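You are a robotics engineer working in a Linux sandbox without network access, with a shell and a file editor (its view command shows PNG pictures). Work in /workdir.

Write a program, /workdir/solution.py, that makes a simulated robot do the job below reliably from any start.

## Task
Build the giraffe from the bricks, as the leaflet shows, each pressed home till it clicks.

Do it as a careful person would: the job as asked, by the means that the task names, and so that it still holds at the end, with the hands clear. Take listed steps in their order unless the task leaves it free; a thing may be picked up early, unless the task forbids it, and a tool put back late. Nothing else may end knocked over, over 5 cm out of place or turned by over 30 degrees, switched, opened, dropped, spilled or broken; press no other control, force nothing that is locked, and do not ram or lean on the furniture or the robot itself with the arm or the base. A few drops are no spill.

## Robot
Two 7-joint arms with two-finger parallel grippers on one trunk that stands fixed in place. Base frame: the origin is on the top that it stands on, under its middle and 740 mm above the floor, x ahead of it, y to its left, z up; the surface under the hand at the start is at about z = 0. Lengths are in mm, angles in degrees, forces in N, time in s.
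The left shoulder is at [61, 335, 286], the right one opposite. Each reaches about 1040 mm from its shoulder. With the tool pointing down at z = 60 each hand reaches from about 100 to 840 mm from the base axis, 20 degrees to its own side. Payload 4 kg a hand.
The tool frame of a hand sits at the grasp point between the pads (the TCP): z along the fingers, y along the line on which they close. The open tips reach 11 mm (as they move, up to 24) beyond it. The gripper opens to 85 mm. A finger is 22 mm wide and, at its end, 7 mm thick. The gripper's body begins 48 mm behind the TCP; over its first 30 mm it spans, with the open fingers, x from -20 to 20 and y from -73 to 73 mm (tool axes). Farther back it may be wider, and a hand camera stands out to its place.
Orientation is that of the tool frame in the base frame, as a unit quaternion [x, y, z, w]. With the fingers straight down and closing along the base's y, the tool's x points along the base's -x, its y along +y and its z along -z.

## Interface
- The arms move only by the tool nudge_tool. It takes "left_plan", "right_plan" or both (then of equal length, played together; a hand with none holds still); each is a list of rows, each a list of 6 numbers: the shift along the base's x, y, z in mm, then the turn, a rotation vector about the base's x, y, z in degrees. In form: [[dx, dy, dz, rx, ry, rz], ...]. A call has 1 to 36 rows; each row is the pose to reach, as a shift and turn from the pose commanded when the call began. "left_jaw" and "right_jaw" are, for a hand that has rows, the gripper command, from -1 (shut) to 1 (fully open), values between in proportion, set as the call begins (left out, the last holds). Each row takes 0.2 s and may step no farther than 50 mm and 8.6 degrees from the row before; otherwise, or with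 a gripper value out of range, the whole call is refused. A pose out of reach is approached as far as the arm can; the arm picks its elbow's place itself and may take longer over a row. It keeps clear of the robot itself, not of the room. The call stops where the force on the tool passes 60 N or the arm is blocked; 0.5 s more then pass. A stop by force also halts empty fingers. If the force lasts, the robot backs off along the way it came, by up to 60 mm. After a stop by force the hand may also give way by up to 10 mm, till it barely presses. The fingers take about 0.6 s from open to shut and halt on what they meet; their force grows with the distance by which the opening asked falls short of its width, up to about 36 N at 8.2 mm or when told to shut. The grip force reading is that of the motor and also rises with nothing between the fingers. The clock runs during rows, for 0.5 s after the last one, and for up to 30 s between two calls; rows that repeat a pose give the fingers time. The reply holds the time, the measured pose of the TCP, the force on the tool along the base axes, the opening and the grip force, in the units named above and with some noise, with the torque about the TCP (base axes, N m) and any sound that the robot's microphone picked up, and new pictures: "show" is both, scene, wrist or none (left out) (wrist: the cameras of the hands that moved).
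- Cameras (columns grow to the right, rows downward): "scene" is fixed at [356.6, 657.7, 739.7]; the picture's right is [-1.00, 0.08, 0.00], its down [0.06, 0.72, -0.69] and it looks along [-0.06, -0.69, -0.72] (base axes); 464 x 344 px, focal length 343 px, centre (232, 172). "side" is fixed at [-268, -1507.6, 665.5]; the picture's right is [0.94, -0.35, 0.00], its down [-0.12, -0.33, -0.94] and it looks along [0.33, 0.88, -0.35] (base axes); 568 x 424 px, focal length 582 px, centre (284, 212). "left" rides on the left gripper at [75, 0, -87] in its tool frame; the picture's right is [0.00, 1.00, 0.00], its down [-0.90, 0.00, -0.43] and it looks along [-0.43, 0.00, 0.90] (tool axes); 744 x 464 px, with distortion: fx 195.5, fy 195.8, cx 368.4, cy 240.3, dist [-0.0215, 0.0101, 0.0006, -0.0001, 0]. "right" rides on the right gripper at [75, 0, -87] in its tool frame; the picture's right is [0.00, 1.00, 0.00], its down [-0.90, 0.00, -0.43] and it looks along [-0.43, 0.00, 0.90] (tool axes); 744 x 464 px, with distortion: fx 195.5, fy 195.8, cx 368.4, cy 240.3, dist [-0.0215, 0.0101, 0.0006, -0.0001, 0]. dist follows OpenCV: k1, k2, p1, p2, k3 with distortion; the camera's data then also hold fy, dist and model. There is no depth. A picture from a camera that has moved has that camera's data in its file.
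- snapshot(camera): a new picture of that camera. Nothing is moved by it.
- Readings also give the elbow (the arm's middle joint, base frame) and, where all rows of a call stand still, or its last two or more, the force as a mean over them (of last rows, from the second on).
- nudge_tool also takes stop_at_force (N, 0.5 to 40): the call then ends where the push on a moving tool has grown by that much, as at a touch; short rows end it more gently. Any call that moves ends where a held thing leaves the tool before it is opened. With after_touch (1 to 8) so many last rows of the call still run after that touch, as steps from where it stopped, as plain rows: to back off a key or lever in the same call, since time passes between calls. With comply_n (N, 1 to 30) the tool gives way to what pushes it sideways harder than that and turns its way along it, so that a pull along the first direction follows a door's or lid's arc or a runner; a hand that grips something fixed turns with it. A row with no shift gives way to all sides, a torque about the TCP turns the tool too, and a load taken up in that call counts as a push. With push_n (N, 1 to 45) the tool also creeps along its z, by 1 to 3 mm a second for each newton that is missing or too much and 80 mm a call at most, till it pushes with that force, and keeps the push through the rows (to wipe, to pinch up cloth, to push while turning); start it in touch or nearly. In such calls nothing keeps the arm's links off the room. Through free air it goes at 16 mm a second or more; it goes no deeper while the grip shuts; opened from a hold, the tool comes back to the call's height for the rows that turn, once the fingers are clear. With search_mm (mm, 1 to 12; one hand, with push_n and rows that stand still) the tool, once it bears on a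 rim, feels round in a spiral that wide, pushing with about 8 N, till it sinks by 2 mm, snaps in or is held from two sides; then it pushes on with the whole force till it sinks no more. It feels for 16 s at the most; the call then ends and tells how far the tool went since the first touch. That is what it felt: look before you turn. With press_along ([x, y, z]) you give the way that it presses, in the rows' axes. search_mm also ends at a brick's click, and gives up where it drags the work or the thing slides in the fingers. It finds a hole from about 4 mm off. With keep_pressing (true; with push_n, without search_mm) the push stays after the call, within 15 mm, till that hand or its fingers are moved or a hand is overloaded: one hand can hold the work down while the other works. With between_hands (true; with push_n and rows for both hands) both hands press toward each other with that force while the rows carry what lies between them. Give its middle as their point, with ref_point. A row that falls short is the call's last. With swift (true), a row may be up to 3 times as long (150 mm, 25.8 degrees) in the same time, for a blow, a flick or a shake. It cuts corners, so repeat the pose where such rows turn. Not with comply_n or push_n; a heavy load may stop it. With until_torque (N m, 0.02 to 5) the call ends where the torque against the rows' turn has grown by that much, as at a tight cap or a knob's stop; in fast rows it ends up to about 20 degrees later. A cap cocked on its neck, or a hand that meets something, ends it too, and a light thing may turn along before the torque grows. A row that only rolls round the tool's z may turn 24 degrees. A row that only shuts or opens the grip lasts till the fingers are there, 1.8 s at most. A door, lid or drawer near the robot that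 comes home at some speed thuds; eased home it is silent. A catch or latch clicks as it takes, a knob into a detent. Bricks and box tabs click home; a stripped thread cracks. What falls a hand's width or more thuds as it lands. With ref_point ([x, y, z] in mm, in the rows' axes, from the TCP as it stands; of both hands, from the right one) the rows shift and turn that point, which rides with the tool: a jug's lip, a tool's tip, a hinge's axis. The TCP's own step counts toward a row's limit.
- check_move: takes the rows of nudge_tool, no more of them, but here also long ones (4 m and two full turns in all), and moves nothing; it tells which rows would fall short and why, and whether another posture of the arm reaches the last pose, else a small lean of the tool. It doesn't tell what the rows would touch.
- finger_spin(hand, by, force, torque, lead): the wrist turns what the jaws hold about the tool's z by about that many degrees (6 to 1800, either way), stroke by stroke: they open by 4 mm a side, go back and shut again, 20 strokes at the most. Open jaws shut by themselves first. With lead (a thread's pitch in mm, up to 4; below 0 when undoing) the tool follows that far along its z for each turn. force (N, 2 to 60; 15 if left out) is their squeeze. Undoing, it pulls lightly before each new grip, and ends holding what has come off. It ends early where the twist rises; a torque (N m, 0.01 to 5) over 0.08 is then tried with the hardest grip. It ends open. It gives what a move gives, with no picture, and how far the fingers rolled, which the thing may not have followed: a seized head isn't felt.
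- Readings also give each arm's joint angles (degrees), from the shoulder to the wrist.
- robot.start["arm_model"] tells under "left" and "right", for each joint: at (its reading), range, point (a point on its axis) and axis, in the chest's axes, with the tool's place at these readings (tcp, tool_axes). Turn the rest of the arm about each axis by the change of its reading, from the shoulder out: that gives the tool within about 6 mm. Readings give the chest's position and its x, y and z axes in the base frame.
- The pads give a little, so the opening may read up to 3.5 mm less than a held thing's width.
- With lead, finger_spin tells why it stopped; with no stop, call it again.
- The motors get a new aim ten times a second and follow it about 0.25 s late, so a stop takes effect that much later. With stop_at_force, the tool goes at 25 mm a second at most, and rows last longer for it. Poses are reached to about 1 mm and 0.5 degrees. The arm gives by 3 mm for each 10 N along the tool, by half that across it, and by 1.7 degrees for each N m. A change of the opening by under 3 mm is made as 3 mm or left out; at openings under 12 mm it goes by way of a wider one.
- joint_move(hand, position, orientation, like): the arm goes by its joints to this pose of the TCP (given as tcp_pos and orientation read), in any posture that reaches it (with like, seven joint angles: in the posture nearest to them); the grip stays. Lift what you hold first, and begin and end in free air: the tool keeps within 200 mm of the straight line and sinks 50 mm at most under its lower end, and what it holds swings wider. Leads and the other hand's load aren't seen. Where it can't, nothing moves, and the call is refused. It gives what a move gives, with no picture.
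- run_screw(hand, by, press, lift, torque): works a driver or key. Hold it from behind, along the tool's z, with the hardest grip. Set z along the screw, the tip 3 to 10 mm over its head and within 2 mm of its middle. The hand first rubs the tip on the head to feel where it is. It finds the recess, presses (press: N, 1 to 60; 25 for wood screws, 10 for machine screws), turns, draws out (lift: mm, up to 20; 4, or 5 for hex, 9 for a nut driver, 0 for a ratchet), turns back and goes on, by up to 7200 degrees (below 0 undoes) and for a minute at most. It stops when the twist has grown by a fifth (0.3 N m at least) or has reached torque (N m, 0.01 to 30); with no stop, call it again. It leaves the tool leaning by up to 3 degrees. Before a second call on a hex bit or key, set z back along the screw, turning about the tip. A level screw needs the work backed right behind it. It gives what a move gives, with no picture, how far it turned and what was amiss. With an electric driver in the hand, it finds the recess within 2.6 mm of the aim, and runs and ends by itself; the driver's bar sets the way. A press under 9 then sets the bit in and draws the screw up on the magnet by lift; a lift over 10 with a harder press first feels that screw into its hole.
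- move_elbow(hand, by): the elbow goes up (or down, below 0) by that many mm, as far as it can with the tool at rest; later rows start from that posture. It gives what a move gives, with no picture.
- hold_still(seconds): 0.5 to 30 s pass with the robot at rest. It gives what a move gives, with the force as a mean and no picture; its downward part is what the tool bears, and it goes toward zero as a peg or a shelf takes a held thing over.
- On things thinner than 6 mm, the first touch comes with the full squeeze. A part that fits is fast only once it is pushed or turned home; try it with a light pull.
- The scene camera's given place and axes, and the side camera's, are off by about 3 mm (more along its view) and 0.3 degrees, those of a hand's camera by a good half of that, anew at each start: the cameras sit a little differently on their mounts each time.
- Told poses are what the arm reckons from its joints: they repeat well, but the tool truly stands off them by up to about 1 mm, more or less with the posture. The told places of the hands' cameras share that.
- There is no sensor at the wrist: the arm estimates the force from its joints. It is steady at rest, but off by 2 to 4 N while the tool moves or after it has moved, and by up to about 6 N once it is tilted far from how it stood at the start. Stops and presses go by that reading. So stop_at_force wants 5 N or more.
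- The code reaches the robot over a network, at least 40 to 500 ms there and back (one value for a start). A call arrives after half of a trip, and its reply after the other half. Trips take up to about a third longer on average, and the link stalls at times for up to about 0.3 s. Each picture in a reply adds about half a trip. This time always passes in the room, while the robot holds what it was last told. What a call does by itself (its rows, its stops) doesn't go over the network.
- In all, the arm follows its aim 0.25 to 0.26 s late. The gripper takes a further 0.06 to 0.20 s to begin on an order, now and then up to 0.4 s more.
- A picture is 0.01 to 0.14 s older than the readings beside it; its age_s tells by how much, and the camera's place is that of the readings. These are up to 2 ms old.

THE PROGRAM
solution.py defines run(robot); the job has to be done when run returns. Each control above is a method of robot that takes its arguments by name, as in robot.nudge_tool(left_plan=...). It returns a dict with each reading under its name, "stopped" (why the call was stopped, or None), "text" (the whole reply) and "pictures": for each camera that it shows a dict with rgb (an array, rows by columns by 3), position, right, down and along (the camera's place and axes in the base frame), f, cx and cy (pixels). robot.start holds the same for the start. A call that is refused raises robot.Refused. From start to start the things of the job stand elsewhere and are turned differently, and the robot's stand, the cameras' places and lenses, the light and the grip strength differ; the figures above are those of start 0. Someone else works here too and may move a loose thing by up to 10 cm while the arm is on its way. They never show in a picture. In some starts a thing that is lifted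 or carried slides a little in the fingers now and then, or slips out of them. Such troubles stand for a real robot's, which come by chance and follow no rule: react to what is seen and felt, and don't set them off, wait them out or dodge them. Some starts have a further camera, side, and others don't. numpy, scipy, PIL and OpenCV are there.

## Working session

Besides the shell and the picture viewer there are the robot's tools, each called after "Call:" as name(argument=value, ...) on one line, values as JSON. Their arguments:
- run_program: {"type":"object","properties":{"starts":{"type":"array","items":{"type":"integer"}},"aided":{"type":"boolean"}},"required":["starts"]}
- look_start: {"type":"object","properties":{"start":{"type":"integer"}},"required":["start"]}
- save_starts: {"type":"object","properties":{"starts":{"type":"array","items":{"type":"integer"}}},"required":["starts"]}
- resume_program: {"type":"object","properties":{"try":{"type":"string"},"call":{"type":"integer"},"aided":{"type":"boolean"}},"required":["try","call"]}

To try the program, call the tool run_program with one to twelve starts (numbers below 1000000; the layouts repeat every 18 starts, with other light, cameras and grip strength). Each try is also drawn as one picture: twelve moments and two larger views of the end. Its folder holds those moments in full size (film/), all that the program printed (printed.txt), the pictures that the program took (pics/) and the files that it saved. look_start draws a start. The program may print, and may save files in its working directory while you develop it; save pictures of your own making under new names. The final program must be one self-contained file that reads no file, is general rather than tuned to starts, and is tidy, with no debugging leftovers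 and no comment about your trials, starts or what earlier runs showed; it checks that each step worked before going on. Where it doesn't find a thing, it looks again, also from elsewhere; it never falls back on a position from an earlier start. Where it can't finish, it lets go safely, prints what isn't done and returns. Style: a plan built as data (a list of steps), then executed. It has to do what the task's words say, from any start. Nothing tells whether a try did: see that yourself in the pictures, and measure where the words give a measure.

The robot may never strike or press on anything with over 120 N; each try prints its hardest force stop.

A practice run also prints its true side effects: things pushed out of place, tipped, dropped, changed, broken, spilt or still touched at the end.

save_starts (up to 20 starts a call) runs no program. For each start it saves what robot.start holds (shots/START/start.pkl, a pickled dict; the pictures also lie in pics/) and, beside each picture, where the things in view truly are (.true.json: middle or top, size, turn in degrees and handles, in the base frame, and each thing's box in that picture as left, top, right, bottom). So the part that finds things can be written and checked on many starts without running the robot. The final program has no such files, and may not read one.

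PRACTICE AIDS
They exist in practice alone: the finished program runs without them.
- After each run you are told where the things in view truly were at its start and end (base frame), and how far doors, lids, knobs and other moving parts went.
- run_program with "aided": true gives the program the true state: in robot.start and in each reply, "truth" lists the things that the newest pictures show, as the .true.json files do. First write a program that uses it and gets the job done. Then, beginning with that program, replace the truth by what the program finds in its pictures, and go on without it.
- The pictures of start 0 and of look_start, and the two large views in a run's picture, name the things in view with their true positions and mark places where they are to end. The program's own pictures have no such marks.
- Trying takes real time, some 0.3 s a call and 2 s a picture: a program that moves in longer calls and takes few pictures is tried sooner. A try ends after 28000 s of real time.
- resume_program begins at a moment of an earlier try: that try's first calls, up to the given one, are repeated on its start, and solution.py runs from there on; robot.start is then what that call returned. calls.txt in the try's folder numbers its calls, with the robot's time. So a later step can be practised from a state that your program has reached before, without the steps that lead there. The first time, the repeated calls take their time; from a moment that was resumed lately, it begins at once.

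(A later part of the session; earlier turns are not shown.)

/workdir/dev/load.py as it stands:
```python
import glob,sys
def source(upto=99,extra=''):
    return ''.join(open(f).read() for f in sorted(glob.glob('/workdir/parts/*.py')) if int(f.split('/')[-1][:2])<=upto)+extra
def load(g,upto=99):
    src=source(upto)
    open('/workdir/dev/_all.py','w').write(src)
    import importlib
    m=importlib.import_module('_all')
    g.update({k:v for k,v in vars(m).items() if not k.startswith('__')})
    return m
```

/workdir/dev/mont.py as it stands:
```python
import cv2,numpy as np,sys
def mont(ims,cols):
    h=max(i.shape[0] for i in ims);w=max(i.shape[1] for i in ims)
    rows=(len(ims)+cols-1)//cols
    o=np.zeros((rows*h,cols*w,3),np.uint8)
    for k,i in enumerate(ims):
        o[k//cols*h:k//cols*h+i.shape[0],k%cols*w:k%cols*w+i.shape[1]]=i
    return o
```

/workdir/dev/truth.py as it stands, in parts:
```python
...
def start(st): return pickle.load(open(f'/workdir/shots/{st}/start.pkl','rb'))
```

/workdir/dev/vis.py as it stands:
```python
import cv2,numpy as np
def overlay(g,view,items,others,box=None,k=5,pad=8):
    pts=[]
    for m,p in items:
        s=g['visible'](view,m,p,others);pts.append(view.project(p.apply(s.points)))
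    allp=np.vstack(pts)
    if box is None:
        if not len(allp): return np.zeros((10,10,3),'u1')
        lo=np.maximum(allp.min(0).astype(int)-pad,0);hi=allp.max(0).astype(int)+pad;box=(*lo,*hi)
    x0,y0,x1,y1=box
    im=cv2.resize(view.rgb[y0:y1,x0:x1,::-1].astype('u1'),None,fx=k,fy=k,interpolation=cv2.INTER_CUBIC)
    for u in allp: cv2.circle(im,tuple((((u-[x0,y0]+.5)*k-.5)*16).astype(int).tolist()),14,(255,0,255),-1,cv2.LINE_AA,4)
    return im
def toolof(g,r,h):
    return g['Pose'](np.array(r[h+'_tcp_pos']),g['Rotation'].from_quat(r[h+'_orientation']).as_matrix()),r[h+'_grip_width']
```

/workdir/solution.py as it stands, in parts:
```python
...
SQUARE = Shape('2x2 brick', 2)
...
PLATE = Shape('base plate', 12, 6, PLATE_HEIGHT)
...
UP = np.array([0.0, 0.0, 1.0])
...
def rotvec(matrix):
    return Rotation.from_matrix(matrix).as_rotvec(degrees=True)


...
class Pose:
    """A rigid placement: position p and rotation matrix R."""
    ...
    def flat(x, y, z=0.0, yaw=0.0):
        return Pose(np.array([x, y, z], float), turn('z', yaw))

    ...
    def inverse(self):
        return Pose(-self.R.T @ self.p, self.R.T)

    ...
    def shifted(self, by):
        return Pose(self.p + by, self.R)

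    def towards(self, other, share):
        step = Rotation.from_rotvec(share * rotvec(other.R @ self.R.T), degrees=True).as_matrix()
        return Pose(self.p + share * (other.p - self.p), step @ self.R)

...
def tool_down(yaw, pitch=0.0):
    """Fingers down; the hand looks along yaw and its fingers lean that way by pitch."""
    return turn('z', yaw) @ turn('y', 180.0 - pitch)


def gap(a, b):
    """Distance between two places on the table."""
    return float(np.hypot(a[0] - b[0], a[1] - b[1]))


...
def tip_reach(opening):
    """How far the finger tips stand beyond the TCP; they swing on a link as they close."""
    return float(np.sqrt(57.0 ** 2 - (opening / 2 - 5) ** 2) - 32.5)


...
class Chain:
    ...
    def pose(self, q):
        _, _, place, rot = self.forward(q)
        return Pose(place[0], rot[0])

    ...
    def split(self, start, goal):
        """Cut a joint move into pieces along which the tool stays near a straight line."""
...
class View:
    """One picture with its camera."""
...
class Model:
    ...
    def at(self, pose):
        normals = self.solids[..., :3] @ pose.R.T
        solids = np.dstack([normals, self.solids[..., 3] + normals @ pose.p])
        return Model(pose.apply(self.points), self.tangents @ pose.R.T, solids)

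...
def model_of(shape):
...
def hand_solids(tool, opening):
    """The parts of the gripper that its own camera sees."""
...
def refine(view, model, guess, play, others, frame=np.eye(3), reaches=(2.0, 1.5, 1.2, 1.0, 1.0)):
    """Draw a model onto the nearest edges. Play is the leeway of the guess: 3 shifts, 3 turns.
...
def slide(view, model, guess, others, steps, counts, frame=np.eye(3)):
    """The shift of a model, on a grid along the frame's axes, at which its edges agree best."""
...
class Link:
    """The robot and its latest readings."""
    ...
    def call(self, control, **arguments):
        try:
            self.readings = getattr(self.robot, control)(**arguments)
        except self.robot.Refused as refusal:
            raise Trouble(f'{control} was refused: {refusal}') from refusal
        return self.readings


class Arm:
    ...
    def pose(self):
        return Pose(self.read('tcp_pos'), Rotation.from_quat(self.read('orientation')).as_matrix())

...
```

View /workdir/start0/pics/000_left.png

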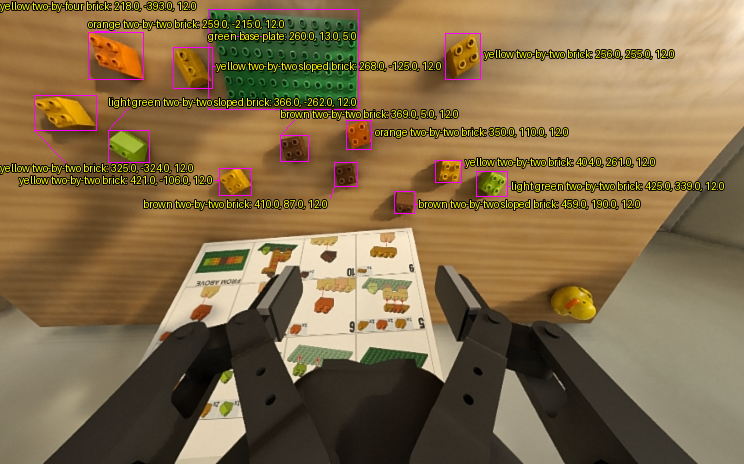

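```bash
cd /workdir; cat runs/006_start0/printed.txt | head -40; ls view runs/004_start0; cat dev/t7.py
```

```text
 look held [ 1.48 -0.24 33.7 ] [ 0.08  0.05 -0.02] plate [259.29  14.72  -3.01] [  0.07  -0.29 -92.64] 0.74 0.76
offset 0 0 0 at [0.37 0.4  9.7 ] [-0.74  0.54  7.8 ] [ 0.11 -0.62  6.6 ] [0.07 0.27 5.6 ] -0.09
     [0.24 0.67 3.1 ] F=[1.24, 0.35, 2.02] T=[-0.03, 0.09, 0.18] []
     [0.24 0.57 2.8 ] F=[0.71, 1.41, 7.56] T=[-0.01, 0.14, 0.17] []
 look held [ 1.66 -0.48 33.46] [ 0.09 -0.15 -0.05] plate [259.15  15.28   2.9 ] [  0.37  -0.68 -92.61] 0.73 0.77
offset 0.5 0 0 at [-0.4   0.08 10.44] [-0.6  -0.25  8.04] [ 0.59 -0.01  6.64] [-0.43  0.22  5.04] 0.23
     [-0.15  0.51  2.53] F=[0.63, 0.41, -1.1] T=[-0.06, 0.01, 0.09] []
     [0.04 0.49 0.43] F=[-0.6, -0.55, -0.61] T=[0.2, -0.13, 0.1] []
 look held [ 1.35 -0.53 33.56] [ 0.09 -0.22 -0.14] plate [259.43  15.32   8.08] [  2.44  -1.88 -92.23] 0.73 0.52
offset -0.5 0 0 at [-0.56  0.77  9.36] [0.67 0.17 8.2 ] [-0.72  0.16  7.09] [0.39 0.19 4.79] 0.43
     [0.5  0.09 2.49] F=[0.38, 0.34, -0.48] T=[0.0, 0.04, 0.11] []
     [ 0.42  0.05 -0.21] F=[0.21, 0.0, 0.1] T=[0.0, 0.01, 0.12] []
 look held [ 1.33 -0.57 33.7 ] [ 0.01 -0.31 -0.14] plate [260.44  14.4   12.71] [  3.07  -2.27 -92.25] 0.72 0.37
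offset 1 0 0 at [-0.54  0.48  8.94] [-0.52  0.25  8.35] [-0.01  0.34  6.15] [-0.4   0.36  5.14] -0.21
     [-0.28  0.24  3.05] F=[-0.32, 0.59, -0.08] T=[-0.07, -0.04, 0.05] []
     [-0.17  0.4   0.63] F=[-0.03, -0.17, 1.35] T=[0.16, -0.03, 0.18] []
 look held [ 1.4  -0.17 34.11] [ 0.01 -0.31 -0.06] plate [261.38  14.58  17.1 ] [  3.46  -2.03 -92.15] 0.73 0.38
offset -1 0 0 at [0.36 0.01 9.  ] [-0.87  1.22  8.11] [ 0.29 -0.01  7.  ] [-0.7   0.45  5.25] -0.07
     [-0.26  0.41  2.75] F=[0.3, 0.87, -1.37] T=[-0.06, 0.05, 0.09] []
     [-0.4  -0.26 -0.01] F=[0.79, -0.57, -0.83] T=[0.14, 0.08, 0.12] []
 look held [ 1.14 -0.83 33.86] [ 0.04 -0.4  -0.01] plate [261.48  14.78  22.35] [  4.81  -1.8  -92.04] 0.72 0.45
offset 1.5 0 0 at [-0.83  0.92  9.1 ] [-0.15 -0.14  7.9 ] [0.16 0.68 6.65] [-0.32  0.98  5.5 ] 0.06
     [0.09 0.49 2.84] F=[-0.23, 0.24, -0.36] T=[0.08, -0.01, 0.07] []
     [0.17 0.41 0.35] F=[-0.84, 0.76, 0.2] T=[-0.16, -0.1, 0.19] []
 look held [ 1.24 -0.33 33.84] [-0.04 -0.28  0.06] plate [262.34  14.9   27.17] [  4.84  -1.32 -91.93] 0.72 0.38
offset -1.5 0 0 at [-0.53  0.63  9.86] [-0.35  0.78  7.65] [-0.5   0.5   6.56] [-0.1  -0.49  5.04] 0.03
     [-0.11 -0.36  2.52] F=[0.8, -0.7, -0.21] T=[-0.04, 0.09, 0.08] []
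     [ 0.07 -0.4   0.43] F=[1.27, -0.21, -0.47] T=[-0.04, 0.18, 0.19] []
 look held [ 1.12 -0.56 33.64] [-0.06 -0.11 -0.19] plate [262.63  15.02  31.6 ] [  5.32  -1.46 -91.62] 0.7 0.38
offset 0 0.5 0 at [-0.49  0.66  9.75] [-0.44  1.71  7.66] [-0.42 -0.3   6.31] [-0.23  0.57  5.85] 0.15
     [0.01 0.45 2.76] F=[-0.06, 1.2, 0.66] T=[-0.09, -0.05, 0.16] []
     [0.11 0.18 0.48] F=[0.22, -0.38, -0.08] T=[0.1, 0.11, 0.15] []
 look held [ 1.11 -0.49 33.98] [-0.08  0.02 -0.2 ] plate [263.62  14.94  36.02] [  5.38  -1.26 -91.79] 0.71 0.35
offset 0 -0.5 0 at [-1.43  0.17  8.55] [0.26 0.33 8.72] [-0.35  0.93  6.24] [-0.66 -0.18  5.  ] 0.01
     [-0.25 -0.15  2.51] F=[-0.17, 0.66, -0.41] T=[0.04, -0.01, 0.1] []
     [-0.33 -0.53  0.12] F=[-0.34, 0.07, -0.15] T=[0.01, 0.04, 0.09] []
 look held [ 1.23 -0.12 33.59] [-0.12  0.02 -0.25] plate [265.49  15.14  40.91] [  6.19  -1.36 -91.79] 0.7 0.42
offset 0 1 0 at [-0.1   0.44  9.57] [-0.93  0.96  7.67] [0.27 0.46 6.17] [-0.98  0.54  5.09] 0.05
     [-0.64  0.43  2.51] F=[-0.03, 0.54, 0.39] T=[0.0, -0.03, 0.11] []
     [-0.63  0.46  0.49] F=[0.85, 0.4, -0.25] T=[-0.07, 0.21, 0.06] []
runs/004_start0:
calls.txt
film
film.png
out.pkl
pics
printed.txt
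solution.py

view:
a.png
b.png
import sys,time;sys.path.insert(0,'dev')
from load import *;M=load(globals());G=vars(M)
from mont import *
from vis import *
import pickle
st,log=pickle.load(open('runs/004_start0/out.pkl','rb'))
ims=[];np.set_printoptions(suppress=True,precision=2,linewidth=200)
for i,(tag,h,r,kw) in enumerate(log[:31]):
    v=View(r['pictures'][h]);tool,w=toolof(G,r,h);hs=hand_solids(tool,w);t0=time.time()
    out=f'{i} {tag} {h}';items=[]
    if 'grip' in kw:
        s=PLAN[kw['step']];B=tool@Pose(*kw['grip']).inverse();m=model_of(s.shape)
        g,_=slide(v,m,B,hs,(1,1,1),(4,3,3),tool.R)
        P,sc=refine(v,m,g,(5,3,3,.5,3,.5),hs,tool.R)
        out+=f' held {tool.R.T@(P.p-B.p)} {tool.R.T@rotvec(P.R@B.R.T)} {sc:.2f}';items.append((m,P))
        if i in(5,13,26,29): ims.append(overlay(G,v,items,hs,(320,215,420,310),4))
        hs=np.concatenate([hs,m.at(P).solids])
    t=[t for t in r['truth'] if 'plate' in t['name']]
    if t and tag in('over','near','up'):
        B=Pose.flat(*t[0]['centre'][:2],0,t[0]['yaw']);m=model_of(PLATE)
        hs=np.concatenate([hs]+[model_of(SQUARE).at(B@s.seat).solids for s in PLAN[:kw['step']+(tag=='up')]])
        g,_=slide(v,m,B,hs,(1,1,1),(4,4,2))
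        P,sc=refine(v,m,g,(5,5,3,.5,.5,2),hs)
        out+=f' plate {P.p-B.p} {rotvec(P.R@B.R.T)} {sc:.2f} yaw {tool.yaw:.0f}'
        if i in(5,6): ims.append(overlay(G,v,[(m,P)],hs,(310,90,410,185),4))
    if tag!='survey' and tag!='hover':print(out,round(time.time()-t0,2))
cv2.imwrite('view/a.png',mont(ims,3))
```

```bash
cd /workdir; cat > dev/aided3.py <<'EOF'
import pickle,time
np.set_printoptions(suppress=True,precision=2,linewidth=200)
def brief(r,h):
    lines=[l[:70] for l in r['text'].split('\n') if not l.startswith(('left_','right_','time:','chest','left joints','right joints'))]
    return f"F={r.get(h+'_mean force',r.get(h+'_wrist_force'))} T={r.get(h+'_torque')} w={r.get(h+'_grip_width')} {lines}"
def run(robot):
    link=Link(robot);a=Arm(link,'left');log=[]
    T=robot.start['truth']
    t=[t for t in T if 'plate' in t['name']][0];plate=Pose.flat(*t['centre'][:2],0,t['yaw'])
    if plate.yaw>0: plate=plate@Pose.flat(0,0,0,180)
    aim=a.pose
    def go(*targets,rest=1,stride=20.,opening=None,**opt):
        nonlocal aim
        way=[aim]
        for target in targets:
            last=way[-1]
            n=max(np.linalg.norm(target.p-last.p)/stride,np.linalg.norm(rotvec(target.R@last.R.T))/7,1)
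            way+=[last.towards(target,s) for s in np.linspace(0,1,int(np.ceil(n))+1)[1:]]
        rows=[np.r_[p.p-aim.p,rotvec(p.R@aim.R.T)].round(3).tolist() for p in way[1:]+way[-1:]*rest]
        if opening is not None: opt['left_jaw']=2*opening/85-1
        r=link.call('nudge_tool',left_plan=rows,**opt);aim=a.pose if r['stopped'] else way[-1]
        return r
    # small moves
    P0=Pose(np.array([270,20,110.]),tool_down(plate.yaw))
    go(P0,stride=40);print('arrive',a.pose.p-aim.p,a.q)
    for i in range(3): link.call('hold_still',seconds=0.5);print('still',a.pose.p-aim.p)
    for ax in range(3):
        out=[]
        for d in [.3]*5+[-.3]*10+[.3]*5:
            go(aim.shifted(np.eye(3)[ax]*d),rest=0);out.append(np.r_[(aim.p-P0.p)[ax],a.pose.p-aim.p])
        print('axis',ax);print(np.array(out).T)
    out=[]
    for i in range(12):
        go(aim.shifted(-2*UP),rest=0);out.append(np.r_[a.pose.p-aim.p,rotvec(a.pose.R@aim.R.T)])
    print('down');print(np.array(out).T)
    bricks=sorted([t for t in T if t['name'].endswith('two-by-two brick') and t['centre'][1]>-120],key=lambda t:gap(t['centre'],(380,100)))
    print(len(bricks))
    tests=[(-5,0,0,0),(-2,1.0,0,0),(1,0,1.0,0),(4,-1.6,0,0),(-5,0,-1.6,1),(-2,2.2,0,1),(1,0,0,1)]
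    G=Pose(np.array([0,0,7+tip_reach(32)]),tool_down(0));built=[]
    for b,(u,dx,dy,lv) in zip(bricks,tests):
        def grasp(b):
            yaw=min([b['yaw']+90*k for k in range(-4,4)],key=lambda y:abs(y+70))
            return Pose.flat(*b['centre'][:2],0,yaw)@G
        g=grasp(b)
        r=go(Pose(np.r_[aim.p[:2],110],aim.R),Pose(np.r_[g.p[:2],110],g.R),g.shifted(55*UP),opening=46,stride=40,rest=2,show='both')
        b=min([t for t in r['truth'] if t['name']==b['name']],key=lambda t:gap(t['centre'],b['centre']))
        g=grasp(b)
        go(g.shifted(55*UP),g);go(g,opening=0,rest=2);go(g.shifted(75*UP))
        seat=Pose.flat(16*u,0,6.4+19.2*lv);held=G.inverse()
        p=plate@seat@G
        go(Pose(np.r_[p.p[:2],110],p.R),stride=40)
        def look(tag):
            nonlocal plate,held
            r=go(aim,rest=0,show='wrist');v=View(r['pictures']['left']);tool=a.pose
            log.append((tag,r,u,lv))
            hs=hand_solids(tool,a.opening);m=model_of(SQUARE)
            g,_=slide(v,m,tool@held,hs,(1,1,1),(4,3,3),tool.R)
            P,s1=refine(v,m,g,(5,3,1,.5,1,.5),hs,tool.R);held=tool.inverse()@P
            hs=np.concatenate([hs,m.at(P).solids]+[m.at(plate@s).solids for s in built]);m=model_of(PLATE)
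            g,_=slide(v,m,plate,hs,(1,1,1),(4,4,4))
            plate,s2=refine(v,m,g,(5,5,3,.5,.5,2),hs)
            rel=(plate@seat).inverse()@P
            print(' look',tag,'held',held.p,rotvec(held.R@G.R),'plate',plate.p,rotvec(plate.R),round(s1,2),round(s2,2),'rel',rel.p,rotvec(rel.R))
        go(p.shifted(14*UP));look('over')
        want=plate@seat@Pose.flat(dx,dy,0)@held.inverse()
        want=Pose(want.p,tool_down(want.yaw+180))
        bias=(a.pose.p-aim.p)
        print('TEST',b['name'],u,lv,dx,dy,'bias',bias)
        go(want.shifted(7*UP));look('near')
        want=plate@seat@Pose.flat(dx,dy,0)@held.inverse()
        want=Pose(want.p,tool_down(want.yaw+180))
        go(want.shifted(5.5*UP))
        for i in range(18):
            r=go(aim.shifted(-(1 if i<6 else 1.5)*UP),rest=2)
            print('    ',round(aim.p[2]-want.p[2],1),plate.R.T@(a.pose.p-want.p),brief(r,'left'))
            F=r['left_mean force'][2]
            if F>36 or 'click' in r['text']: break
        look('pressed')
        for i in range(3):
            r=go(aim.shifted(-1.5*UP),rest=2)
            print('   +',round(aim.p[2]-want.p[2],1),plate.R.T@(a.pose.p-want.p),brief(r,'left'))
        go(Pose(np.r_[aim.p[:2],a.pose.p[2]+1],aim.R));look('eased')
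        r=go(aim,opening=42,rest=2);print('   open',brief(r,'left'))
        r=go(aim.shifted(40*UP),show='wrist');built.append(seat);log.append(('up',r,u,lv))
        print([(t['name'][:6],t['centre'],t['yaw'],t['tilt']) for t in r['truth'] if gap(t['centre'],plate.p)<90])
    pickle.dump(log,open('out.pkl','wb'))
    print(' '*3000)
EOF
cat parts/*.py dev/aided3.py > solution.py
```

```text
(no output)
```

Call:
run_program(starts=[0], aided=true)

```text
start 0: the program ran to its end; ended at 424 s after 307 calls; force stops 0; side effects: none; picture: runs/007_start0/film.png
truly, at the start (base frame, mm): green base plate middle [260.0, 13.0, 5.0], turned 87.0 degrees; brown two-by-two brick middle [369.0, 5.0, 12.0], turned -170.0 degrees; brown two-by-two brick middle [410.0, 87.0, 12.0], turned 101.0 degrees; light green two-by-two brick middle [425.0, 339.0, 12.0], turned -22.0 degrees; yellow two-by-two brick middle [421.0, -106.0, 12.0], turned -155.0 degrees; yellow two-by-two brick middle [256.0, 255.0, 12.0], turned -152.0 degrees; light green two-by-two sloped brick middle [366.0, -262.0, 12.0], turned 142.0 degrees; yellow two-by-six brick middle [133.0, 110.0, 12.0], turned 30.0 degrees; yellow two-by-two sloped brick middle [268.0, -125.0, 12.0], turned -74.0 degrees; orange two-by-two brick middle [259.0, -215.0, 12.0], turned 76.0 degrees; yellow two-by-two brick middle [404.0, 261.0, 12.0], turned -3.0 degrees; orange two-by-two brick middle [101.0, -57.0, 12.0], turned 17.0 degrees; yellow two-by-two brick middle [325.0, -324.0, 12.0], turned -80.0 degrees; orange two-by-two brick middle [350.0, 110.0, 12.0], turned -73.0 degrees; yellow two-by-four brick middle [218.0, -393.0, 12.0], turned -42.0 degrees; brown two-by-two sloped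 brick middle [459.0, 190.0, 12.0], turned 172.0 degrees
truly, at the end (base frame, mm): green base plate middle [260.0, 14.0, 5.0], turned 87.0 degrees; brown two-by-two brick middle [255.0, -1.0, 22.0], turned 178.0 degrees; brown two-by-two brick middle [261.0, 46.0, 18.0], turned 87.0 degrees; light green two-by-two brick middle [425.0, 339.0, 12.0], turned -22.0 degrees; yellow two-by-two brick middle [421.0, -106.0, 12.0], turned -155.0 degrees; yellow two-by-two brick middle [256.0, 255.0, 12.0], turned -152.0 degrees; light green two-by-two sloped brick middle [366.0, -262.0, 12.0], turned 142.0 degrees; yellow two-by-six brick middle [133.0, 110.0, 12.0], turned 30.0 degrees; yellow two-by-two sloped brick middle [268.0, -125.0, 12.0], turned -74.0 degrees; orange two-by-two brick middle [259.0, -215.0, 12.0], turned 76.0 degrees; yellow two-by-two brick middle [404.0, 261.0, 12.0], turned -3.0 degrees; orange two-by-two brick middle [101.0, -57.0, 12.0], turned 17.0 degrees; yellow two-by-two brick middle [325.0, -324.0, 12.0], turned -80.0 degrees; orange two-by-two brick middle [263.0, 94.0, 18.0], turned -93.0 degrees; yellow two-by-four brick middle [218.0, -393.0, 12.0], turned -42.0 degrees; brown two-by-two sloped brick middle [459.0, 190.0, 12.0], turned 172.0 degrees
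```

```bash
cd /workdir; cat runs/007_start0/printed.txt | cut -c1-220
```

```text
arrive [-0.3  0.   0.3] [ 12.7  44.7 -66.8 115.   50.7  56.2 167.5]
still [-0.2 -0.1  0.3]
still [-0.2 -0.1  0.3]
still [-0.2 -0.1  0.3]
axis 0
[[ 0.3  0.6  0.9  1.2  1.5  1.2  0.9  0.6  0.3  0.  -0.3 -0.6 -0.9 -1.2 -1.5 -1.2 -0.9 -0.6 -0.3  0. ]
 [-0.4  0.5  0.1 -0.2  0.7 -0.4 -0.   0.3  0.6 -0.2  0.2  0.5 -0.4  0.   0.3  0.  -0.3 -0.6  0.3  0. ]
 [-0.1  0.  -0.1 -0.1 -0.2 -0.1  0.   0.   0.  -0.1  0.   0.   0.1  0.2  0.2  0.2  0.2  0.2  0.1  0.1]
 [ 0.3 -0.1  0.   0.  -0.1  0.   0.   0.   0.  -0.3 -0.3 -0.3 -0.2 -0.1 -0.2 -0.1 -0.2 -0.1 -0.3 -0.3]]
axis 1
[[ 0.3  0.6  0.9  1.2  1.5  1.2  0.9  0.6  0.3  0.  -0.3 -0.6 -0.9 -1.2 -1.5 -1.2 -0.9 -0.6 -0.3  0. ]
 [ 0.   0.   0.1  0.1  0.   0.1  0.   0.  -0.2 -0.1 -0.1 -0.2 -0.1 -0.1 -0.2 -0.2 -0.2 -0.2 -0.2 -0.1]
 [-0.2 -0.5 -0.1 -0.4 -0.7 -0.4 -0.1  0.2 -0.3  0.   0.3 -0.5 -0.2  0.1 -0.6 -0.8  0.  -0.3 -0.6  0.1]
 [-0.3 -0.3 -0.2 -0.2 -0.2 -0.2 -0.2 -0.2 -0.4 -0.4 -0.3 -0.4 -0.4 -0.4 -0.3 -0.3 -0.3 -0.3 -0.3 -0.4]]
axis 2
[[ 0.3  0.6  0.9  1.2  1.5  1.2  0.9  0.6  0.3  0.  -0.3 -0.6 -0.9 -1.2 -1.5 -1.2 -0.9 -0.6 -0.3  0. ]
 [-0.1 -0.1 -0.1 -0.1 -0.1 -0.2 -0.2 -0.1 -0.1 -0.1 -0.1  0.  -0.1 -0.2 -0.2 -0.2 -0.2 -0.2 -0.2 -0.2]
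 [ 0.3  0.2  0.2  0.2  0.   0.   0.   0.   0.   0.   0.1  0.2  0.2  0.1  0.2  0.2  0.3  0.2  0.2  0.2]
 [ 0.5  0.1 -0.2 -0.5  0.1  0.3 -0.3  0.2  0.4  0.7 -0.2  0.2  0.5 -0.5 -0.1 -0.4  0.4  0.  -0.3 -0.6]]
down
[[ 0.   -0.1   0.4   0.   -0.1   0.2   0.3   0.2   0.1  -0.1   0.2   0.1 ]
 [-0.2  -0.1  -0.3  -0.1   0.   -0.3  -0.3  -0.2  -0.1  -0.1  -0.2   0.  ]
 [-0.3   0.1   0.   -0.4  -0.3   0.1   0.2   0.1   0.   -0.1  -0.1  -0.5 ]
 [-0.32 -0.32 -0.32 -0.16 -0.16 -0.16 -0.32 -0.32 -0.32 -0.16 -0.16 -0.16]
 [ 0.17  0.17  0.17  0.17  0.17  0.17  0.17  0.17  0.17  0.17  0.17  0.17]
 [-0.08 -0.08  0.    0.    0.    0.    0.    0.    0.    0.    0.    0.  ]]
8
 look over held [ 1.05 -0.22 34.07] [-0.2  -0.01 -0.14] plate [259.5   14.38  -3.77] [  0.32  -0.34 -92.63] 0.69 0.57 rel [ 0.59  1.14 14.29] [-0.22 -0.17 -0.23]
TEST orange two-by-two brick -5 0 0 0 bias [ 0.11 -0.19  0.17]
 look near held [ 1.04 -0.5  34.42] [-0.44  0.12 -0.24] plate [259.34  14.23  -3.58] [  0.4   -0.41 -92.6 ] 0.68 0.58 rel [-0.21 -0.02  6.54] [-0.07 -0.05 -0.15]
     4.5 [-0.34 -0.11  4.24] F=[-0.07, -0.04, 1.52] T=[0.11, -0.03, 0.23] w=31.6 []
     3.5 [-0.34 -0.02  3.34] F=[1.1, -0.21, 1.42] T=[0.16, 0.09, 0.14] w=31.6 []
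     2.5 [-0.34 -0.02  3.24] F=[0.8, 0.09, 3.63] T=[0.15, 0.07, 0.13] w=31.6 []
     1.5 [-0.24 -0.02  3.04] F=[0.53, 0.56, 6.34] T=[0.12, 0.1, 0.11] w=31.6 []
     0.5 [-0.24 -0.02  3.04] F=[0.48, 0.69, 7.03] T=[0.13, 0.11, 0.12] w=31.6 []
     -0.5 [-0.24 -0.02  2.84] F=[0.33, 1.01, 9.35] T=[0.14, 0.12, 0.13] w=31.6 []
     -2.0 [-0.24 -0.13  0.94] F=[0.08, 1.25, 10.62] T=[0.05, 0.18, 0.14] w=31.6 []
     -3.5 [-0.14 -0.13  0.44] F=[-0.11, 1.28, 11.32] T=[0.06, 0.17, 0.12] w=31.6 []
     -5.0 [ 0.06 -0.03 -0.06] F=[0.46, 1.14, 15.06] T=[-0.12, 0.43, 0.05] w=31.6 ['heard: click']
 look pressed held [ 0.63 -0.13 34.42] [-0.39  0.08 -0.29] plate [259.16  13.88  -3.6 ] [  0.33  -0.33 -92.77] 0.69 0.62 rel [ 0.19  0.17 -0.24] [ 0.05 -0.02  0.15]
   + -6.5 [ 0.56 -0.11 -0.36] F=[0.52, 3.07, 17.42] T=[-0.19, -0.13, 0.36] w=31.6 []
   + -8.0 [ 0.57 -0.21 -0.46] F=[-0.17, 3.82, 20.35] T=[0.16, 0.33, 0.14] w=31.6 []
   + -9.5 [ 0.56 -0.11 -0.56] F=[-0.66, 3.03, 25.78] T=[0.12, 0.12, 0.05] w=31.6 []
 look eased held [ 0.73 -0.28 33.96] [-0.31  0.22 -0.31] plate [259.07  14.44  -2.92] [  0.35  -0.15 -92.82] 0.69 0.62 rel [ 0.17  0.18 -0.24] [-0.   -0.08  0.14]
   open F=[-0.61, -0.54, -1.12] T=[0.18, -0.09, 0.04] w=42.5 []
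[('green ', [260.0, 14.0, 5.0], 87.0, 0), ('orange', [264.0, 94.0, 18.0], -93.0, 0)]
 look over held [ 0.26 -0.18 34.27] [-0.16 -0.44  0.09] plate [259.29  15.32  -3.15] [  0.07  -0.2  -92.84] 0.67 0.64 rel [ 1.   -0.2  10.32] [ 0.22 -0.28  0.07]
TEST brown two-by-two brick -2 0 1.0 0 bias [ 0.16 -0.33 -0.19]
 look near held [ 0.07 -0.14 33.99] [-0.28 -0.93  0.14] plate [259.39  15.28  -3.13] [  0.1   -0.19 -92.8 ] 0.65 0.64 rel [ 1.33 -0.13  7.27] [ 0.33 -0.79 -0.02]
     4.5 [ 0.16 -0.32  4.27] F=[0.41, 0.61, 1.14] T=[-0.03, 0.03, 0.15] w=31.6 []
     3.5 [ 0.05 -0.13  3.17] F=[1.47, 0.58, 1.19] T=[-0.08, 0.2, 0.17] w=31.6 []
     2.5 [0.14 0.07 2.77] F=[0.34, 0.18, 2.17] T=[-0.02, -0.01, 0.1] w=31.6 []
     1.5 [ 0.15 -0.03  2.77] F=[0.23, 0.33, 3.59] T=[-0.01, -0.02, 0.1] w=31.6 []
     0.5 [ 0.25 -0.12  2.77] F=[0.11, 0.68, 5.7] T=[-0.01, -0.02, 0.1] w=31.6 []
     -0.5 [ 0.25 -0.12  2.57] F=[-0.1, 1.16, 8.41] T=[0.03, 0.0, 0.07] w=31.6 []
     -2.0 [ 0.25 -0.12  2.27] F=[-0.31, 1.69, 11.42] T=[0.02, 0.0, 0.1] w=31.6 []
     -3.5 [ 0.16 -0.23  0.77] F=[-0.63, 1.45, 10.39] T=[0.11, 0.03, 0.14] w=31.6 []
     -5.0 [ 0.15 -0.14 -0.33] F=[-0.89, 1.47, 11.71] T=[0.02, 0.0, 0.14] w=31.6 ['heard: click']
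 look pressed held [ 0.12 -0.3  33.94] [-0.28 -1.6  -0.08] plate [259.28  14.43  -3.29] [  0.01  -0.18 -92.57] 0.59 0.65 rel [ 0.72  0.08 -0.1 ] [ 0.39 -1.41 -0.1 ]
   + -6.5 [ 0.15 -0.14 -0.43] F=[-1.05, 2.43, 17.13] T=[0.19, -0.03, 0.33] w=31.6 []
   + -8.0 [ 0.25 -0.13 -0.53] F=[-1.34, 2.94, 19.7] T=[0.13, -0.19, -0.04] w=31.6 []
   + -9.5 [ 0.24 -0.03 -0.63] F=[-1.87, 3.86, 24.81] T=[-0.03, -0.01, 0.0] w=31.6 []
 look eased held [ 0.   -0.29 33.72] [-0.16 -1.79 -0.27] plate [259.35  14.25  -2.55] [ -0.02  -0.19 -92.55] 0.59 0.65 rel [ 0.77  0.13 -0.2 ] [ 0.28 -1.57  0.07]
   open F=[-0.61, -0.46, 1.49] T=[0.11, -0.05, 0.13] w=42.5 []
[('green ', [260.0, 13.0, 5.0], 87.0, 0), ('brown ', [262.0, 45.0, 18.0], 87.0, 0), ('orange', [264.0, 93.0, 18.0], -93.0, 0)]
 look over held [ 0.46 -0.53 34.53] [-0.05  0.1   0.12] plate [259.33  14.47  -3.29] [  0.13  -0.25 -92.61] 0.69 0.73 rel [ 0.19 -0.18 10.94] [0.05 0.09 0.06]
TEST brown two-by-two brick 1 0 0 1.0 bias [ 0.13 -0.46  0.29]
 look near held [ 0.16 -0.49 34.39] [-0.03 -0.18  0.13] plate [259.36  14.22  -3.23] [  0.08  -0.32 -92.65] 0.71 0.71 rel [0.49 1.22 7.09] [ 0.01 -0.11  0.08]
     4.5 [0.42 0.1  5.09] F=[1.95, 0.43, 0.83] T=[-0.01, 0.25, 0.04] w=31.6 []
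     3.5 [0.42 0.1  3.99] F=[1.51, 0.71, 0.43] T=[-0.1, 0.25, 0.19] w=31.6 []
     2.5 [0.61 0.3  3.39] F=[1.82, 0.7, 1.08] T=[-0.08, 0.27, 0.17] w=31.6 []
     1.5 [0.61 0.3  3.29] F=[1.48, 1.51, 4.95] T=[-0.02, 0.34, 0.16] w=31.6 []
     0.5 [0.61 0.3  3.29] F=[1.53, 1.56, 5.49] T=[-0.1, 0.35, 0.15] w=31.6 []
     -0.5 [0.7  0.41 3.29] F=[1.4, 2.18, 8.01] T=[-0.01, 0.36, 0.15] w=31.6 []
     -2.0 [0.8  0.51 3.29] F=[1.0, 3.43, 12.68] T=[-0.15, 0.35, 0.16] w=31.6 []
     -3.5 [0.79 0.61 3.29] F=[0.8, 3.98, 15.27] T=[0.12, 0.29, 0.2] w=31.6 []
     -5.0 [0.89 0.71 3.09] F=[-0.32, 2.97, 19.51] T=[0.12, 0.25, 0.12] w=31.6 []
     -6.5 [1.08 0.82 3.09] F=[-0.86, 3.59, 22.48] T=[-0.06, 0.19, 0.09] w=31.6 []
     -8.0 [1.09 0.72 2.79] F=[-0.81, 4.0, 27.43] T=[-0.08, -0.06, 0.09] w=31.6 []
     -9.5 [1.29 0.73 2.59] F=[-1.0, 4.58, 29.72] T=[0.12, -0.11, -0.01] w=31.6 []
     -11.0 [1.39 0.74 2.59] F=[-1.19, 5.11, 32.15] T=[-0.04, -0.05, 0.04] w=31.6 []
     -12.5 [1.59 0.64 1.69] F=[-1.22, 5.12, 34.92] T=[0.07, -0.08, 0.02] w=31.6 []
     -14.0 [1.79 0.65 0.69] F=[-0.71, 3.9, 36.32] T=[0.18, 0.05, 0.02] w=31.6 []
 look pressed held [ 0.31 -0.39 32.02] [ 0.37 -0.58 -0.27] plate [259.36  13.76  -3.14] [  0.    -0.17 -92.62] 0.65 0.72 rel [1.42 1.71 2.98] [-0.23 -0.87  0.29]
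   + -15.5 [1.89 0.65 0.29] F=[-0.78, 3.69, 38.57] T=[0.17, 0.05, 0.01] w=31.6 []
   + -17.0 [ 2.17  0.96 -0.11] F=[-0.96, 3.99, 40.29] T=[0.21, 0.08, -0.01] w=31.6 []
   + -18.5 [ 2.27  0.96 -0.41] F=[-0.88, 4.81, 43.73] T=[0.2, 0.13, -0.02] w=31.6 []
 look eased held [ 0.69 -0.34 30.98] [ 0.52 -0.04 -0.21] plate [258.56  15.13  -3.09] [ -0.01  -0.21 -92.69] 0.62 0.72 rel [0.44 1.56 3.87] [-0.57  0.02  0.39]
   open F=[1.07, -0.18, 1.21] T=[0.08, 0.22, 0.01] w=42.5 []
[('green ', [260.0, 14.0, 5.0], 87.0, 0), ('brown ', [255.0, -1.0, 22.0], 178.0, 0), ('brown ', [261.0, 46.0, 18.0], 87.0, 0), ('orange', [263.0, 94.0, 18.0], -93.0, 0)]
 look over held [ 2.79  1.35 31.44] [ 0.02 -0.05 -0.04] plate [258.42  15.17  -3.11] [  0.14  -0.33 -92.71] 0.19 0.75 rel [10.42 -6.12 47.05] [ 0.17 -0.09  0.65]
TEST yellow two-by-two brick 4 0 -1.6 0 bias [ -8.68 -12.69  34.01]
 look near held [ 2.05  1.43 34.17] [-0.09  0.21  0.05] plate [258.41  15.    -3.05] [  0.05  -0.32 -92.7 ] 0.14 0.76 rel [12.37 -7.36 38.6 ] [0.35 0.22 0.54]
     4.5 [13.33 -7.68 38.39] F=[0.28, 0.17, 0.14] T=[0.05, 0.02, 0.09] w=0.0 []
     3.5 [13.03 -7.8  37.49] F=[1.67, -0.01, 1.04] T=[0.11, 0.1, 0.1] w=0.0 []
     2.5 [13.21 -7.4  36.49] F=[1.64, 0.87, 0.91] T=[-0.15, 0.09, 0.09] w=0.0 []
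     1.5 [13.12 -7.7  35.59] F=[0.93, 0.85, 1.54] T=[-0.12, 0.04, 0.2] w=0.0 []
     0.5 [13.   -7.51 34.39] F=[0.68, 0.41, 0.78] T=[-0.05, 0.07, 0.2] w=0.0 []
     -0.5 [13.12 -7.81 33.39] F=[0.77, -0.08, 1.5] T=[-0.01, 0.02, 0.14] w=0.0 []
     -2.0 [12.9  -7.53 32.29] F=[0.62, 0.16, 1.73] T=[0.01, 0.02, 0.17] w=0.0 []
     -3.5 [13.15 -8.62 30.8 ] F=[1.13, 0.63, 0.18] T=[-0.07, 0.14, 0.07] w=0.0 []
     -5.0 [13.33 -8.32 29.69] F=[-0.45, 1.21, 0.39] T=[-0.02, -0.12, 0.12] w=0.0 []
     -6.5 [13.43 -8.42 27.29] F=[-0.06, 1.19, 1.31] T=[-0.06, -0.03, 0.1] w=0.0 []
     -8.0 [13.51 -8.22 25.99] F=[0.84, 1.72, 1.23] T=[-0.22, 0.13, 0.22] w=0.0 []
     -9.5 [13.41 -8.23 24.99] F=[0.33, 1.25, 1.02] T=[-0.23, 0.0, 0.17] w=0.0 []
     -11.0 [13.39 -7.94 22.99] F=[0.57, 0.22, 0.97] T=[-0.03, 0.12, 0.19] w=0.0 []
     -12.5 [13.5  -8.14 21.99] F=[0.41, -0.22, 0.08] T=[0.09, 0.12, 0.24] w=0.0 []
     -14.0 [13.6  -8.34 19.89] F=[1.38, 1.19, 0.61] T=[-0.11, 0.22, 0.19] w=0.0 []
     -15.5 [13.49 -8.25 18.99] F=[-1.07, 1.2, 1.08] T=[-0.19, -0.12, 0.12] w=0.0 []
     -17.0 [13.38 -8.17 16.59] F=[0.58, 0.6, 2.04] T=[0.07, 0.15, 0.18] w=0.0 []
     -18.5 [13.37 -8.07 15.69] F=[0.94, 0.74, 1.18] T=[0.02, 0.23, 0.16] w=0.0 []
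 look pressed held [ 0.45  1.14 37.71] [-0.01 -0.73 -0.09] plate [258.6   15.17  -3.16] [  0.03  -0.23 -92.68] 0.11 0.78 rel [13.4  -8.36 12.41] [ 0.34 -0.75  0.67]
   + -20.0 [13.46 -8.09 14.39] F=[0.35, 1.38, 0.82] T=[-0.11, 0.06, 0.19] w=0.0 []
   + -21.5 [13.75 -8.08 12.39] F=[0.06, 0.51, 0.69] T=[-0.01, 0.05, 0.11] w=0.0 []
   + -23.0 [13.65 -7.99 11.39] F=[-1.17, -0.09, 0.38] T=[0.13, -0.19, 0.14] w=0.0 []
 look eased held [-2.73 -0.05 40.69] [-0.16 -1.38  0.09] plate [258.49  15.02  -2.96] [  0.06  -0.23 -92.7 ] 0.25 0.75 rel [15.99 -9.58 39.94] [ 0.05 -0.87  0.5 ]
   open F=[0.47, 0.99, -0.15] T=[-0.02, 0.04, -0.01] w=42.5 []
[('green ', [260.0, 14.0, 5.0], 87.0, 0), ('brown ', [255.0, -1.0, 22.0], 178.0, 0), ('brown ', [261.0, 46.0, 18.0], 87.0, 0), ('orange', [263.0, 94.0, 18.0], -93.0, 0)]
 look over held [ 4.45  0.88 31.  ] [-0.14  0.74  0.09] plate [258.71  14.8   -3.66] [  0.01  -0.61 -92.68] 0.15 0.58 rel [ 9.44 -5.22 66.59] [0.13 1.36 0.33]
TEST yellow two-by-two brick -5 1 0 -1.6 bias [ -7.18 -13.44  52.08]
 look near held [ 3.48  0.05 34.37] [ 0.11  1.17 -0.17] plate [259.01  14.94  -3.5 ] [  0.24  -0.76 -92.59] 0.16 0.58 rel [14.83 -8.73 56.  ] [-0.35  1.74  0.48]
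     4.5 [14.17 -6.76 56.41] F=[1.33, 0.04, 0.71] T=[-0.03, 0.19, 0.02] w=0.0 []
     3.5 [13.97 -6.88 55.61] F=[1.37, 0.07, 0.54] T=[0.01, 0.14, 0.11] w=0.0 []
     2.5 [14.27 -6.88 54.61] F=[0.38, 1.17, 2.37] T=[-0.05, 0.1, 0.22] w=0.0 []
     1.5 [14.36 -6.88 53.61] F=[0.49, 0.58, 0.79] T=[0.01, 0.09, 0.12] w=0.0 []
     0.5 [14.26 -7.   52.51] F=[0.82, 1.19, 1.01] T=[-0.09, 0.07, 0.11] w=0.0 []
     -0.5 [14.24 -6.81 51.61] F=[0.57, 1.4, 1.47] T=[-0.13, 0.06, 0.14] w=0.0 []
     -2.0 [14.42 -6.52 50.11] F=[-0.26, -0.32, 0.27] T=[0.09, -0.06, 0.14] w=0.0 []
     -3.5 [14.22 -6.64 48.91] F=[-0.82, -0.16, -0.24] T=[0.0, -0.24, 0.07] w=0.0 []
     -5.0 [14.11 -6.67 46.81] F=[-0.47, 0.57, 1.42] T=[-0.06, 0.03, 0.06] w=0.0 []
     -6.5 [14.51 -6.76 45.71] F=[-0.09, 0.92, 1.15] T=[-0.11, -0.06, 0.15] w=0.0 []
     -8.0 [14.29 -6.7  43.71] F=[0.84, 0.29, 0.93] T=[0.04, 0.11, 0.1] w=0.0 []
     -9.5 [14.28 -6.6  43.01] F=[0.38, 0.24, 1.59] T=[-0.04, -0.02, 0.08] w=0.0 []
     -11.0 [14.37 -6.73 40.51] F=[0.23, 0.34, 1.11] T=[-0.02, 0.05, 0.11] w=0.0 []
     -12.5 [14.48 -6.93 39.71] F=[0.54, -0.27, 1.37] T=[0.03, 0.02, 0.08] w=0.0 []
     -14.0 [14.34 -6.35 38.2 ] F=[0.31, -0.24, 0.33] T=[0.06, -0.02, 0.05] w=0.0 []
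     -15.5 [14.37 -7.07 36.61] F=[0.0, 0.8, 0.18] T=[-0.12, -0.06, 0.2] w=0.0 []
     -17.0 [13.43 -6.53 35.31] F=[-1.26, 0.84, 0.95] T=[-0.15, -0.12, 0.15] w=0.0 []
     -18.5 [13.32 -6.45 33.21] F=[0.53, 0.68, 0.3] T=[-0.03, 0.07, 0.13] w=0.0 []
 look pressed held [ 0.38  0.1  36.35] [-0.17  0.6  -0.02] plate [258.93  14.89  -3.51] [  0.22  -0.63 -92.53] 0.27 0.62 rel [15.33 -8.09 31.32] [0.02 1.1  0.28]
   + -20.0 [13.38 -6.73 32.32] F=[-0.22, 0.72, 0.8] T=[-0.16, -0.07, 0.11] w=0.0 []
   + -21.5 [13.66 -6.43 30.91] F=[0.38, 1.45, 0.76] T=[-0.2, -0.06, 0.08] w=0.0 []
   + -23.0 [13.57 -6.95 29.42] F=[-0.31, 0.75, 0.49] T=[-0.1, -0.12, 0.04] w=0.0 []
 look eased held [ 1.85 -2.23 34.08] [-0.16  0.51 -0.05] plate [259.02  14.44  -4.01] [  0.35  -0.77 -92.61] 0.23 0.54 rel [ 14.51 -10.58  83.47] [-0.49  1.17  0.39]
   open F=[0.36, 0.2, 0.43] T=[-0.04, 0.02, -0.05] w=42.5 []
[('green ', [260.0, 14.0, 5.0], 87.0, 0), ('brown ', [255.0, -1.0, 22.0], 178.0, 0), ('brown ', [261.0, 46.0, 18.0], 87.0, 0), ('orange', [263.0, 94.0, 18.0], -93.0, 0)]
 look over held [ 2.74  1.68 31.88] [-0.13  0.04  0.  ] plate [258.63  15.07  -3.07] [  0.4   -0.8  -92.62] 0.21 0.61 rel [11.63 -3.52 63.27] [0.09 0.54 0.67]
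TEST yellow two-by-two brick -2 1 2.2 0 bias [ -7.09 -13.48  51.63]
 look near held [ 3.24 -1.58 34.77] [-0.1   0.98 -0.03] plate [258.76  15.37  -3.46] [  0.69  -0.87 -92.65] 0.15 0.58 rel [15.34 -9.34 56.99] [-0.66  1.32  0.73]
     4.5 [13.77 -5.81 56.65] F=[-0.14, 1.53, -0.96] T=[-0.28, -0.1, 0.08] w=0.0 []
     3.5 [13.98 -6.13 55.25] F=[0.02, 0.56, -0.84] T=[-0.08, -0.03, 0.15] w=0.0 []
     2.5 [13.88 -6.04 54.65] F=[-0.35, 0.78, 0.29] T=[-0.04, -0.06, 0.03] w=0.0 []
     1.5 [13.77 -5.86 53.75] F=[0.44, 0.2, 1.41] T=[0.03, 0.01, 0.1] w=0.0 []
     0.5 [13.86 -5.78 52.65] F=[0.66, 0.84, 2.65] T=[-0.03, 0.15, 0.19] w=0.0 []
     -0.5 [14.17 -6.08 51.45] F=[0.59, 0.99, 1.9] T=[-0.07, 0.08, 0.18] w=0.0 []
     -2.0 [13.87 -6.12 50.45] F=[0.32, 1.14, 0.31] T=[-0.06, -0.02, 0.18] w=0.0 []
     -3.5 [13.87 -6.25 48.45] F=[0.18, 0.75, 1.36] T=[-0.08, -0.03, 0.19] w=0.0 []
     -5.0 [14.16 -6.06 47.35] F=[0.22, 0.15, 1.08] T=[-0.02, -0.05, 0.22] w=0.0 []
     -6.5 [13.66 -6.12 45.15] F=[0.44, 0.85, 0.69] T=[-0.06, 0.05, 0.23] w=0.0 []
     -8.0 [13.55 -5.94 44.35] F=[0.11, 0.58, 0.18] T=[-0.02, -0.03, 0.19] w=0.0 []
     -9.5 [13.76 -6.26 42.25] F=[-0.67, 0.44, -0.45] T=[0.06, -0.11, 0.13] w=0.0 []
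     -11.0 [13.75 -6.08 41.25] F=[-0.46, -0.55, 0.61] T=[0.23, -0.09, 0.21] w=0.0 []
     -12.5 [13.65 -6.22 38.95] F=[-0.8, 0.26, 1.07] T=[0.04, -0.18, 0.18] w=0.0 []
     -14.0 [13.75 -6.34 37.95] F=[-0.75, -0.81, 1.39] T=[0.08, -0.15, 0.17] w=0.0 []
     -15.5 [13.75 -6.25 37.15] F=[0.14, -0.55, 1.6] T=[0.11, -0.01, 0.17] w=0.0 []
     -17.0 [13.74 -6.19 35.05] F=[0.73, 0.36, 1.31] T=[-0.13, 0.06, 0.15] w=0.0 []
     -18.5 [13.74 -6.31 33.95] F=[0.67, 0.17, 0.63] T=[0.0, 0.07, 0.12] w=0.0 []
 look pressed held [ 2.2   1.55 35.72] [ 0.12  1.23 -0.09] plate [258.72  15.23  -3.25] [  0.48  -0.52 -92.62] 0.21 0.65 rel [15.94 -3.94 32.8 ] [-0.52  1.49  0.76]
   + -20.0 [13.49 -6.46 31.93] F=[0.56, 0.33, 0.97] T=[0.0, -0.02, 0.13] w=0.0 []
   + -21.5 [13.59 -6.57 30.73] F=[0.07, -0.4, 1.16] T=[0.07, -0.12, 0.12] w=0.0 []
   + -23.0 [13.69 -6.58 28.73] F=[1.04, 0.11, 1.33] T=[-0.05, 0.09, 0.13] w=0.0 []
 look eased held [ 4.99  4.69 37.65] [ 0.26  0.7  -0.25] plate [258.77  14.98  -3.52] [  0.53  -1.05 -92.67] 0.08 0.54 rel [13.92 -0.08 79.13] [-1.03  1.26  0.97]
   open F=[0.03, 0.37, 0.76] T=[-0.04, 0.01, 0.1] w=42.5 []
[('green ', [260.0, 14.0, 5.0], 87.0, 0), ('brown ', [255.0, -1.0, 22.0], 178.0, 0), ('brown ', [261.0, 46.0, 18.0], 87.0, 0), ('orange', [263.0, 94.0, 18.0], -93.0, 0)]
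 look over held [ 2.63 -1.27 33.3 ] [ 0.13 -0.12 -0.07] plate [258.38  15.46  -3.39] [ -0.01  -0.18 -92.65] 0.12 0.72 rel [118.62 -62.22  87.21] [0.83 0.1  7.5 ]
TEST light green two-by-two brick 1 1 0 0 bias [ -66.35 -117.84   76.31]
 look near held [ 3.17 -0.63 32.12] [ 0.18 -0.13 -0.08] plate [258.35  15.46  -3.46] [ -0.05  -0.1  -92.65] 0.12 0.72 rel [120.58 -60.7   85.29] [-0.14  0.52  7.51]
     4.5 [120.99 -60.98  80.85] F=[0.6, -0.19, 0.8] T=[0.1, 0.08, 0.06] w=0.0 []
     3.5 [121.   -61.18  79.75] F=[1.12, -0.31, 0.72] T=[0.14, 0.19, 0.19] w=0.0 []
     2.5 [120.69 -61.09  78.65] F=[0.48, 0.4, 0.44] T=[0.01, -0.03, 0.15] w=0.0 []
     1.5 [120.69 -61.09  77.75] F=[0.39, 0.27, 0.44] T=[0.03, -0.1, 0.13] w=0.0 []
     0.5 [120.79 -61.09  76.85] F=[-0.05, 0.69, 1.16] T=[-0.1, -0.16, 0.17] w=0.0 []
     -0.5 [120.79 -61.09  75.55] F=[0.18, 0.18, 1.88] T=[-0.03, -0.12, 0.15] w=0.0 []
     -2.0 [120.79 -61.19  74.75] F=[-0.13, -0.08, 0.94] T=[0.07, -0.08, 0.15] w=0.0 []
     -3.5 [120.78 -61.09  73.15] F=[0.63, -0.42, 0.11] T=[0.08, 0.04, 0.06] w=0.0 []
     -5.0 [121.08 -61.08  71.15] F=[-0.01, 0.48, 1.06] T=[-0.14, -0.02, 0.05] w=0.0 []
     -6.5 [120.98 -61.08  70.15] F=[-0.61, 0.57, 2.1] T=[0.03, -0.13, 0.23] w=0.0 []
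     -8.0 [121.18 -61.08  67.95] F=[1.16, 0.66, 2.27] T=[-0.09, 0.19, 0.1] w=0.0 []
     -9.5 [120.97 -61.09  67.15] F=[1.66, -0.05, 0.88] T=[0.11, 0.15, 0.13] w=0.0 []
     -11.0 [121.18 -61.18  65.15] F=[0.42, 0.08, 1.63] T=[0.0, -0.02, 0.18] w=0.0 []
     -12.5 [120.97 -61.19  63.95] F=[0.39, -0.31, 1.14] T=[0.1, 0.05, 0.18] w=0.0 []
     -14.0 [121.07 -61.08  61.85] F=[0.53, 0.32, 0.7] T=[-0.1, 0.05, 0.24] w=0.0 []
     -15.5 [121.07 -61.28  60.95] F=[0.96, 0.26, 0.39] T=[-0.05, 0.07, 0.22] w=0.0 []
     -17.0 [120.96 -61.09  59.85] F=[0.5, 0.06, 0.37] T=[0.05, 0.02, 0.12] w=0.0 []
     -18.5 [120.16 -61.13  57.46] F=[0.04, -0.62, 0.36] T=[0.22, -0.05, 0.22] w=0.0 []
 look pressed held [ 1.   -2.13 35.3 ] [ 0.29 -0.14 -0.05] plate [258.27  15.37  -3.66] [  0.02  -0.2  -92.72] 0.12 0.75 rel [122.28 -62.46  54.65] [-0.34  0.53  7.55]
   + -20.0 [120.55 -60.87  56.22] F=[1.11, -0.31, 0.73] T=[0.07, 0.13, 0.18] w=0.0 []
   + -21.5 [120.64 -60.67  55.02] F=[0.65, 0.75, -0.31] T=[-0.16, 0.09, 0.15] w=0.0 []
   + -23.0 [121.13 -60.55  53.72] F=[0.8, -0.18, -0.09] T=[0.07, 0.18, 0.06] w=0.0 []
 look eased held [-0.37 -0.32 37.56] [ 0.2  -0.16  0.02] plate [258.39  15.3   -3.36] [ -0.07  -0.15 -92.67] 0.18 0.66 rel [124.37 -60.74 125.32] [-0.17  0.54  7.43]
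   open F=[0.75, 1.58, 0.06] T=[-0.12, 0.12, 0.01] w=42.5 []
[('green ', [260.0, 14.0, 5.0], 87.0, 0), ('brown ', [255.0, -1.0, 22.0], 178.0, 0), ('brown ', [261.0, 46.0, 18.0], 87.0, 0), ('orange', [263.0, 94.0, 18.0], -93.0, 0)]
                                                                                                                                                                                                                            
```

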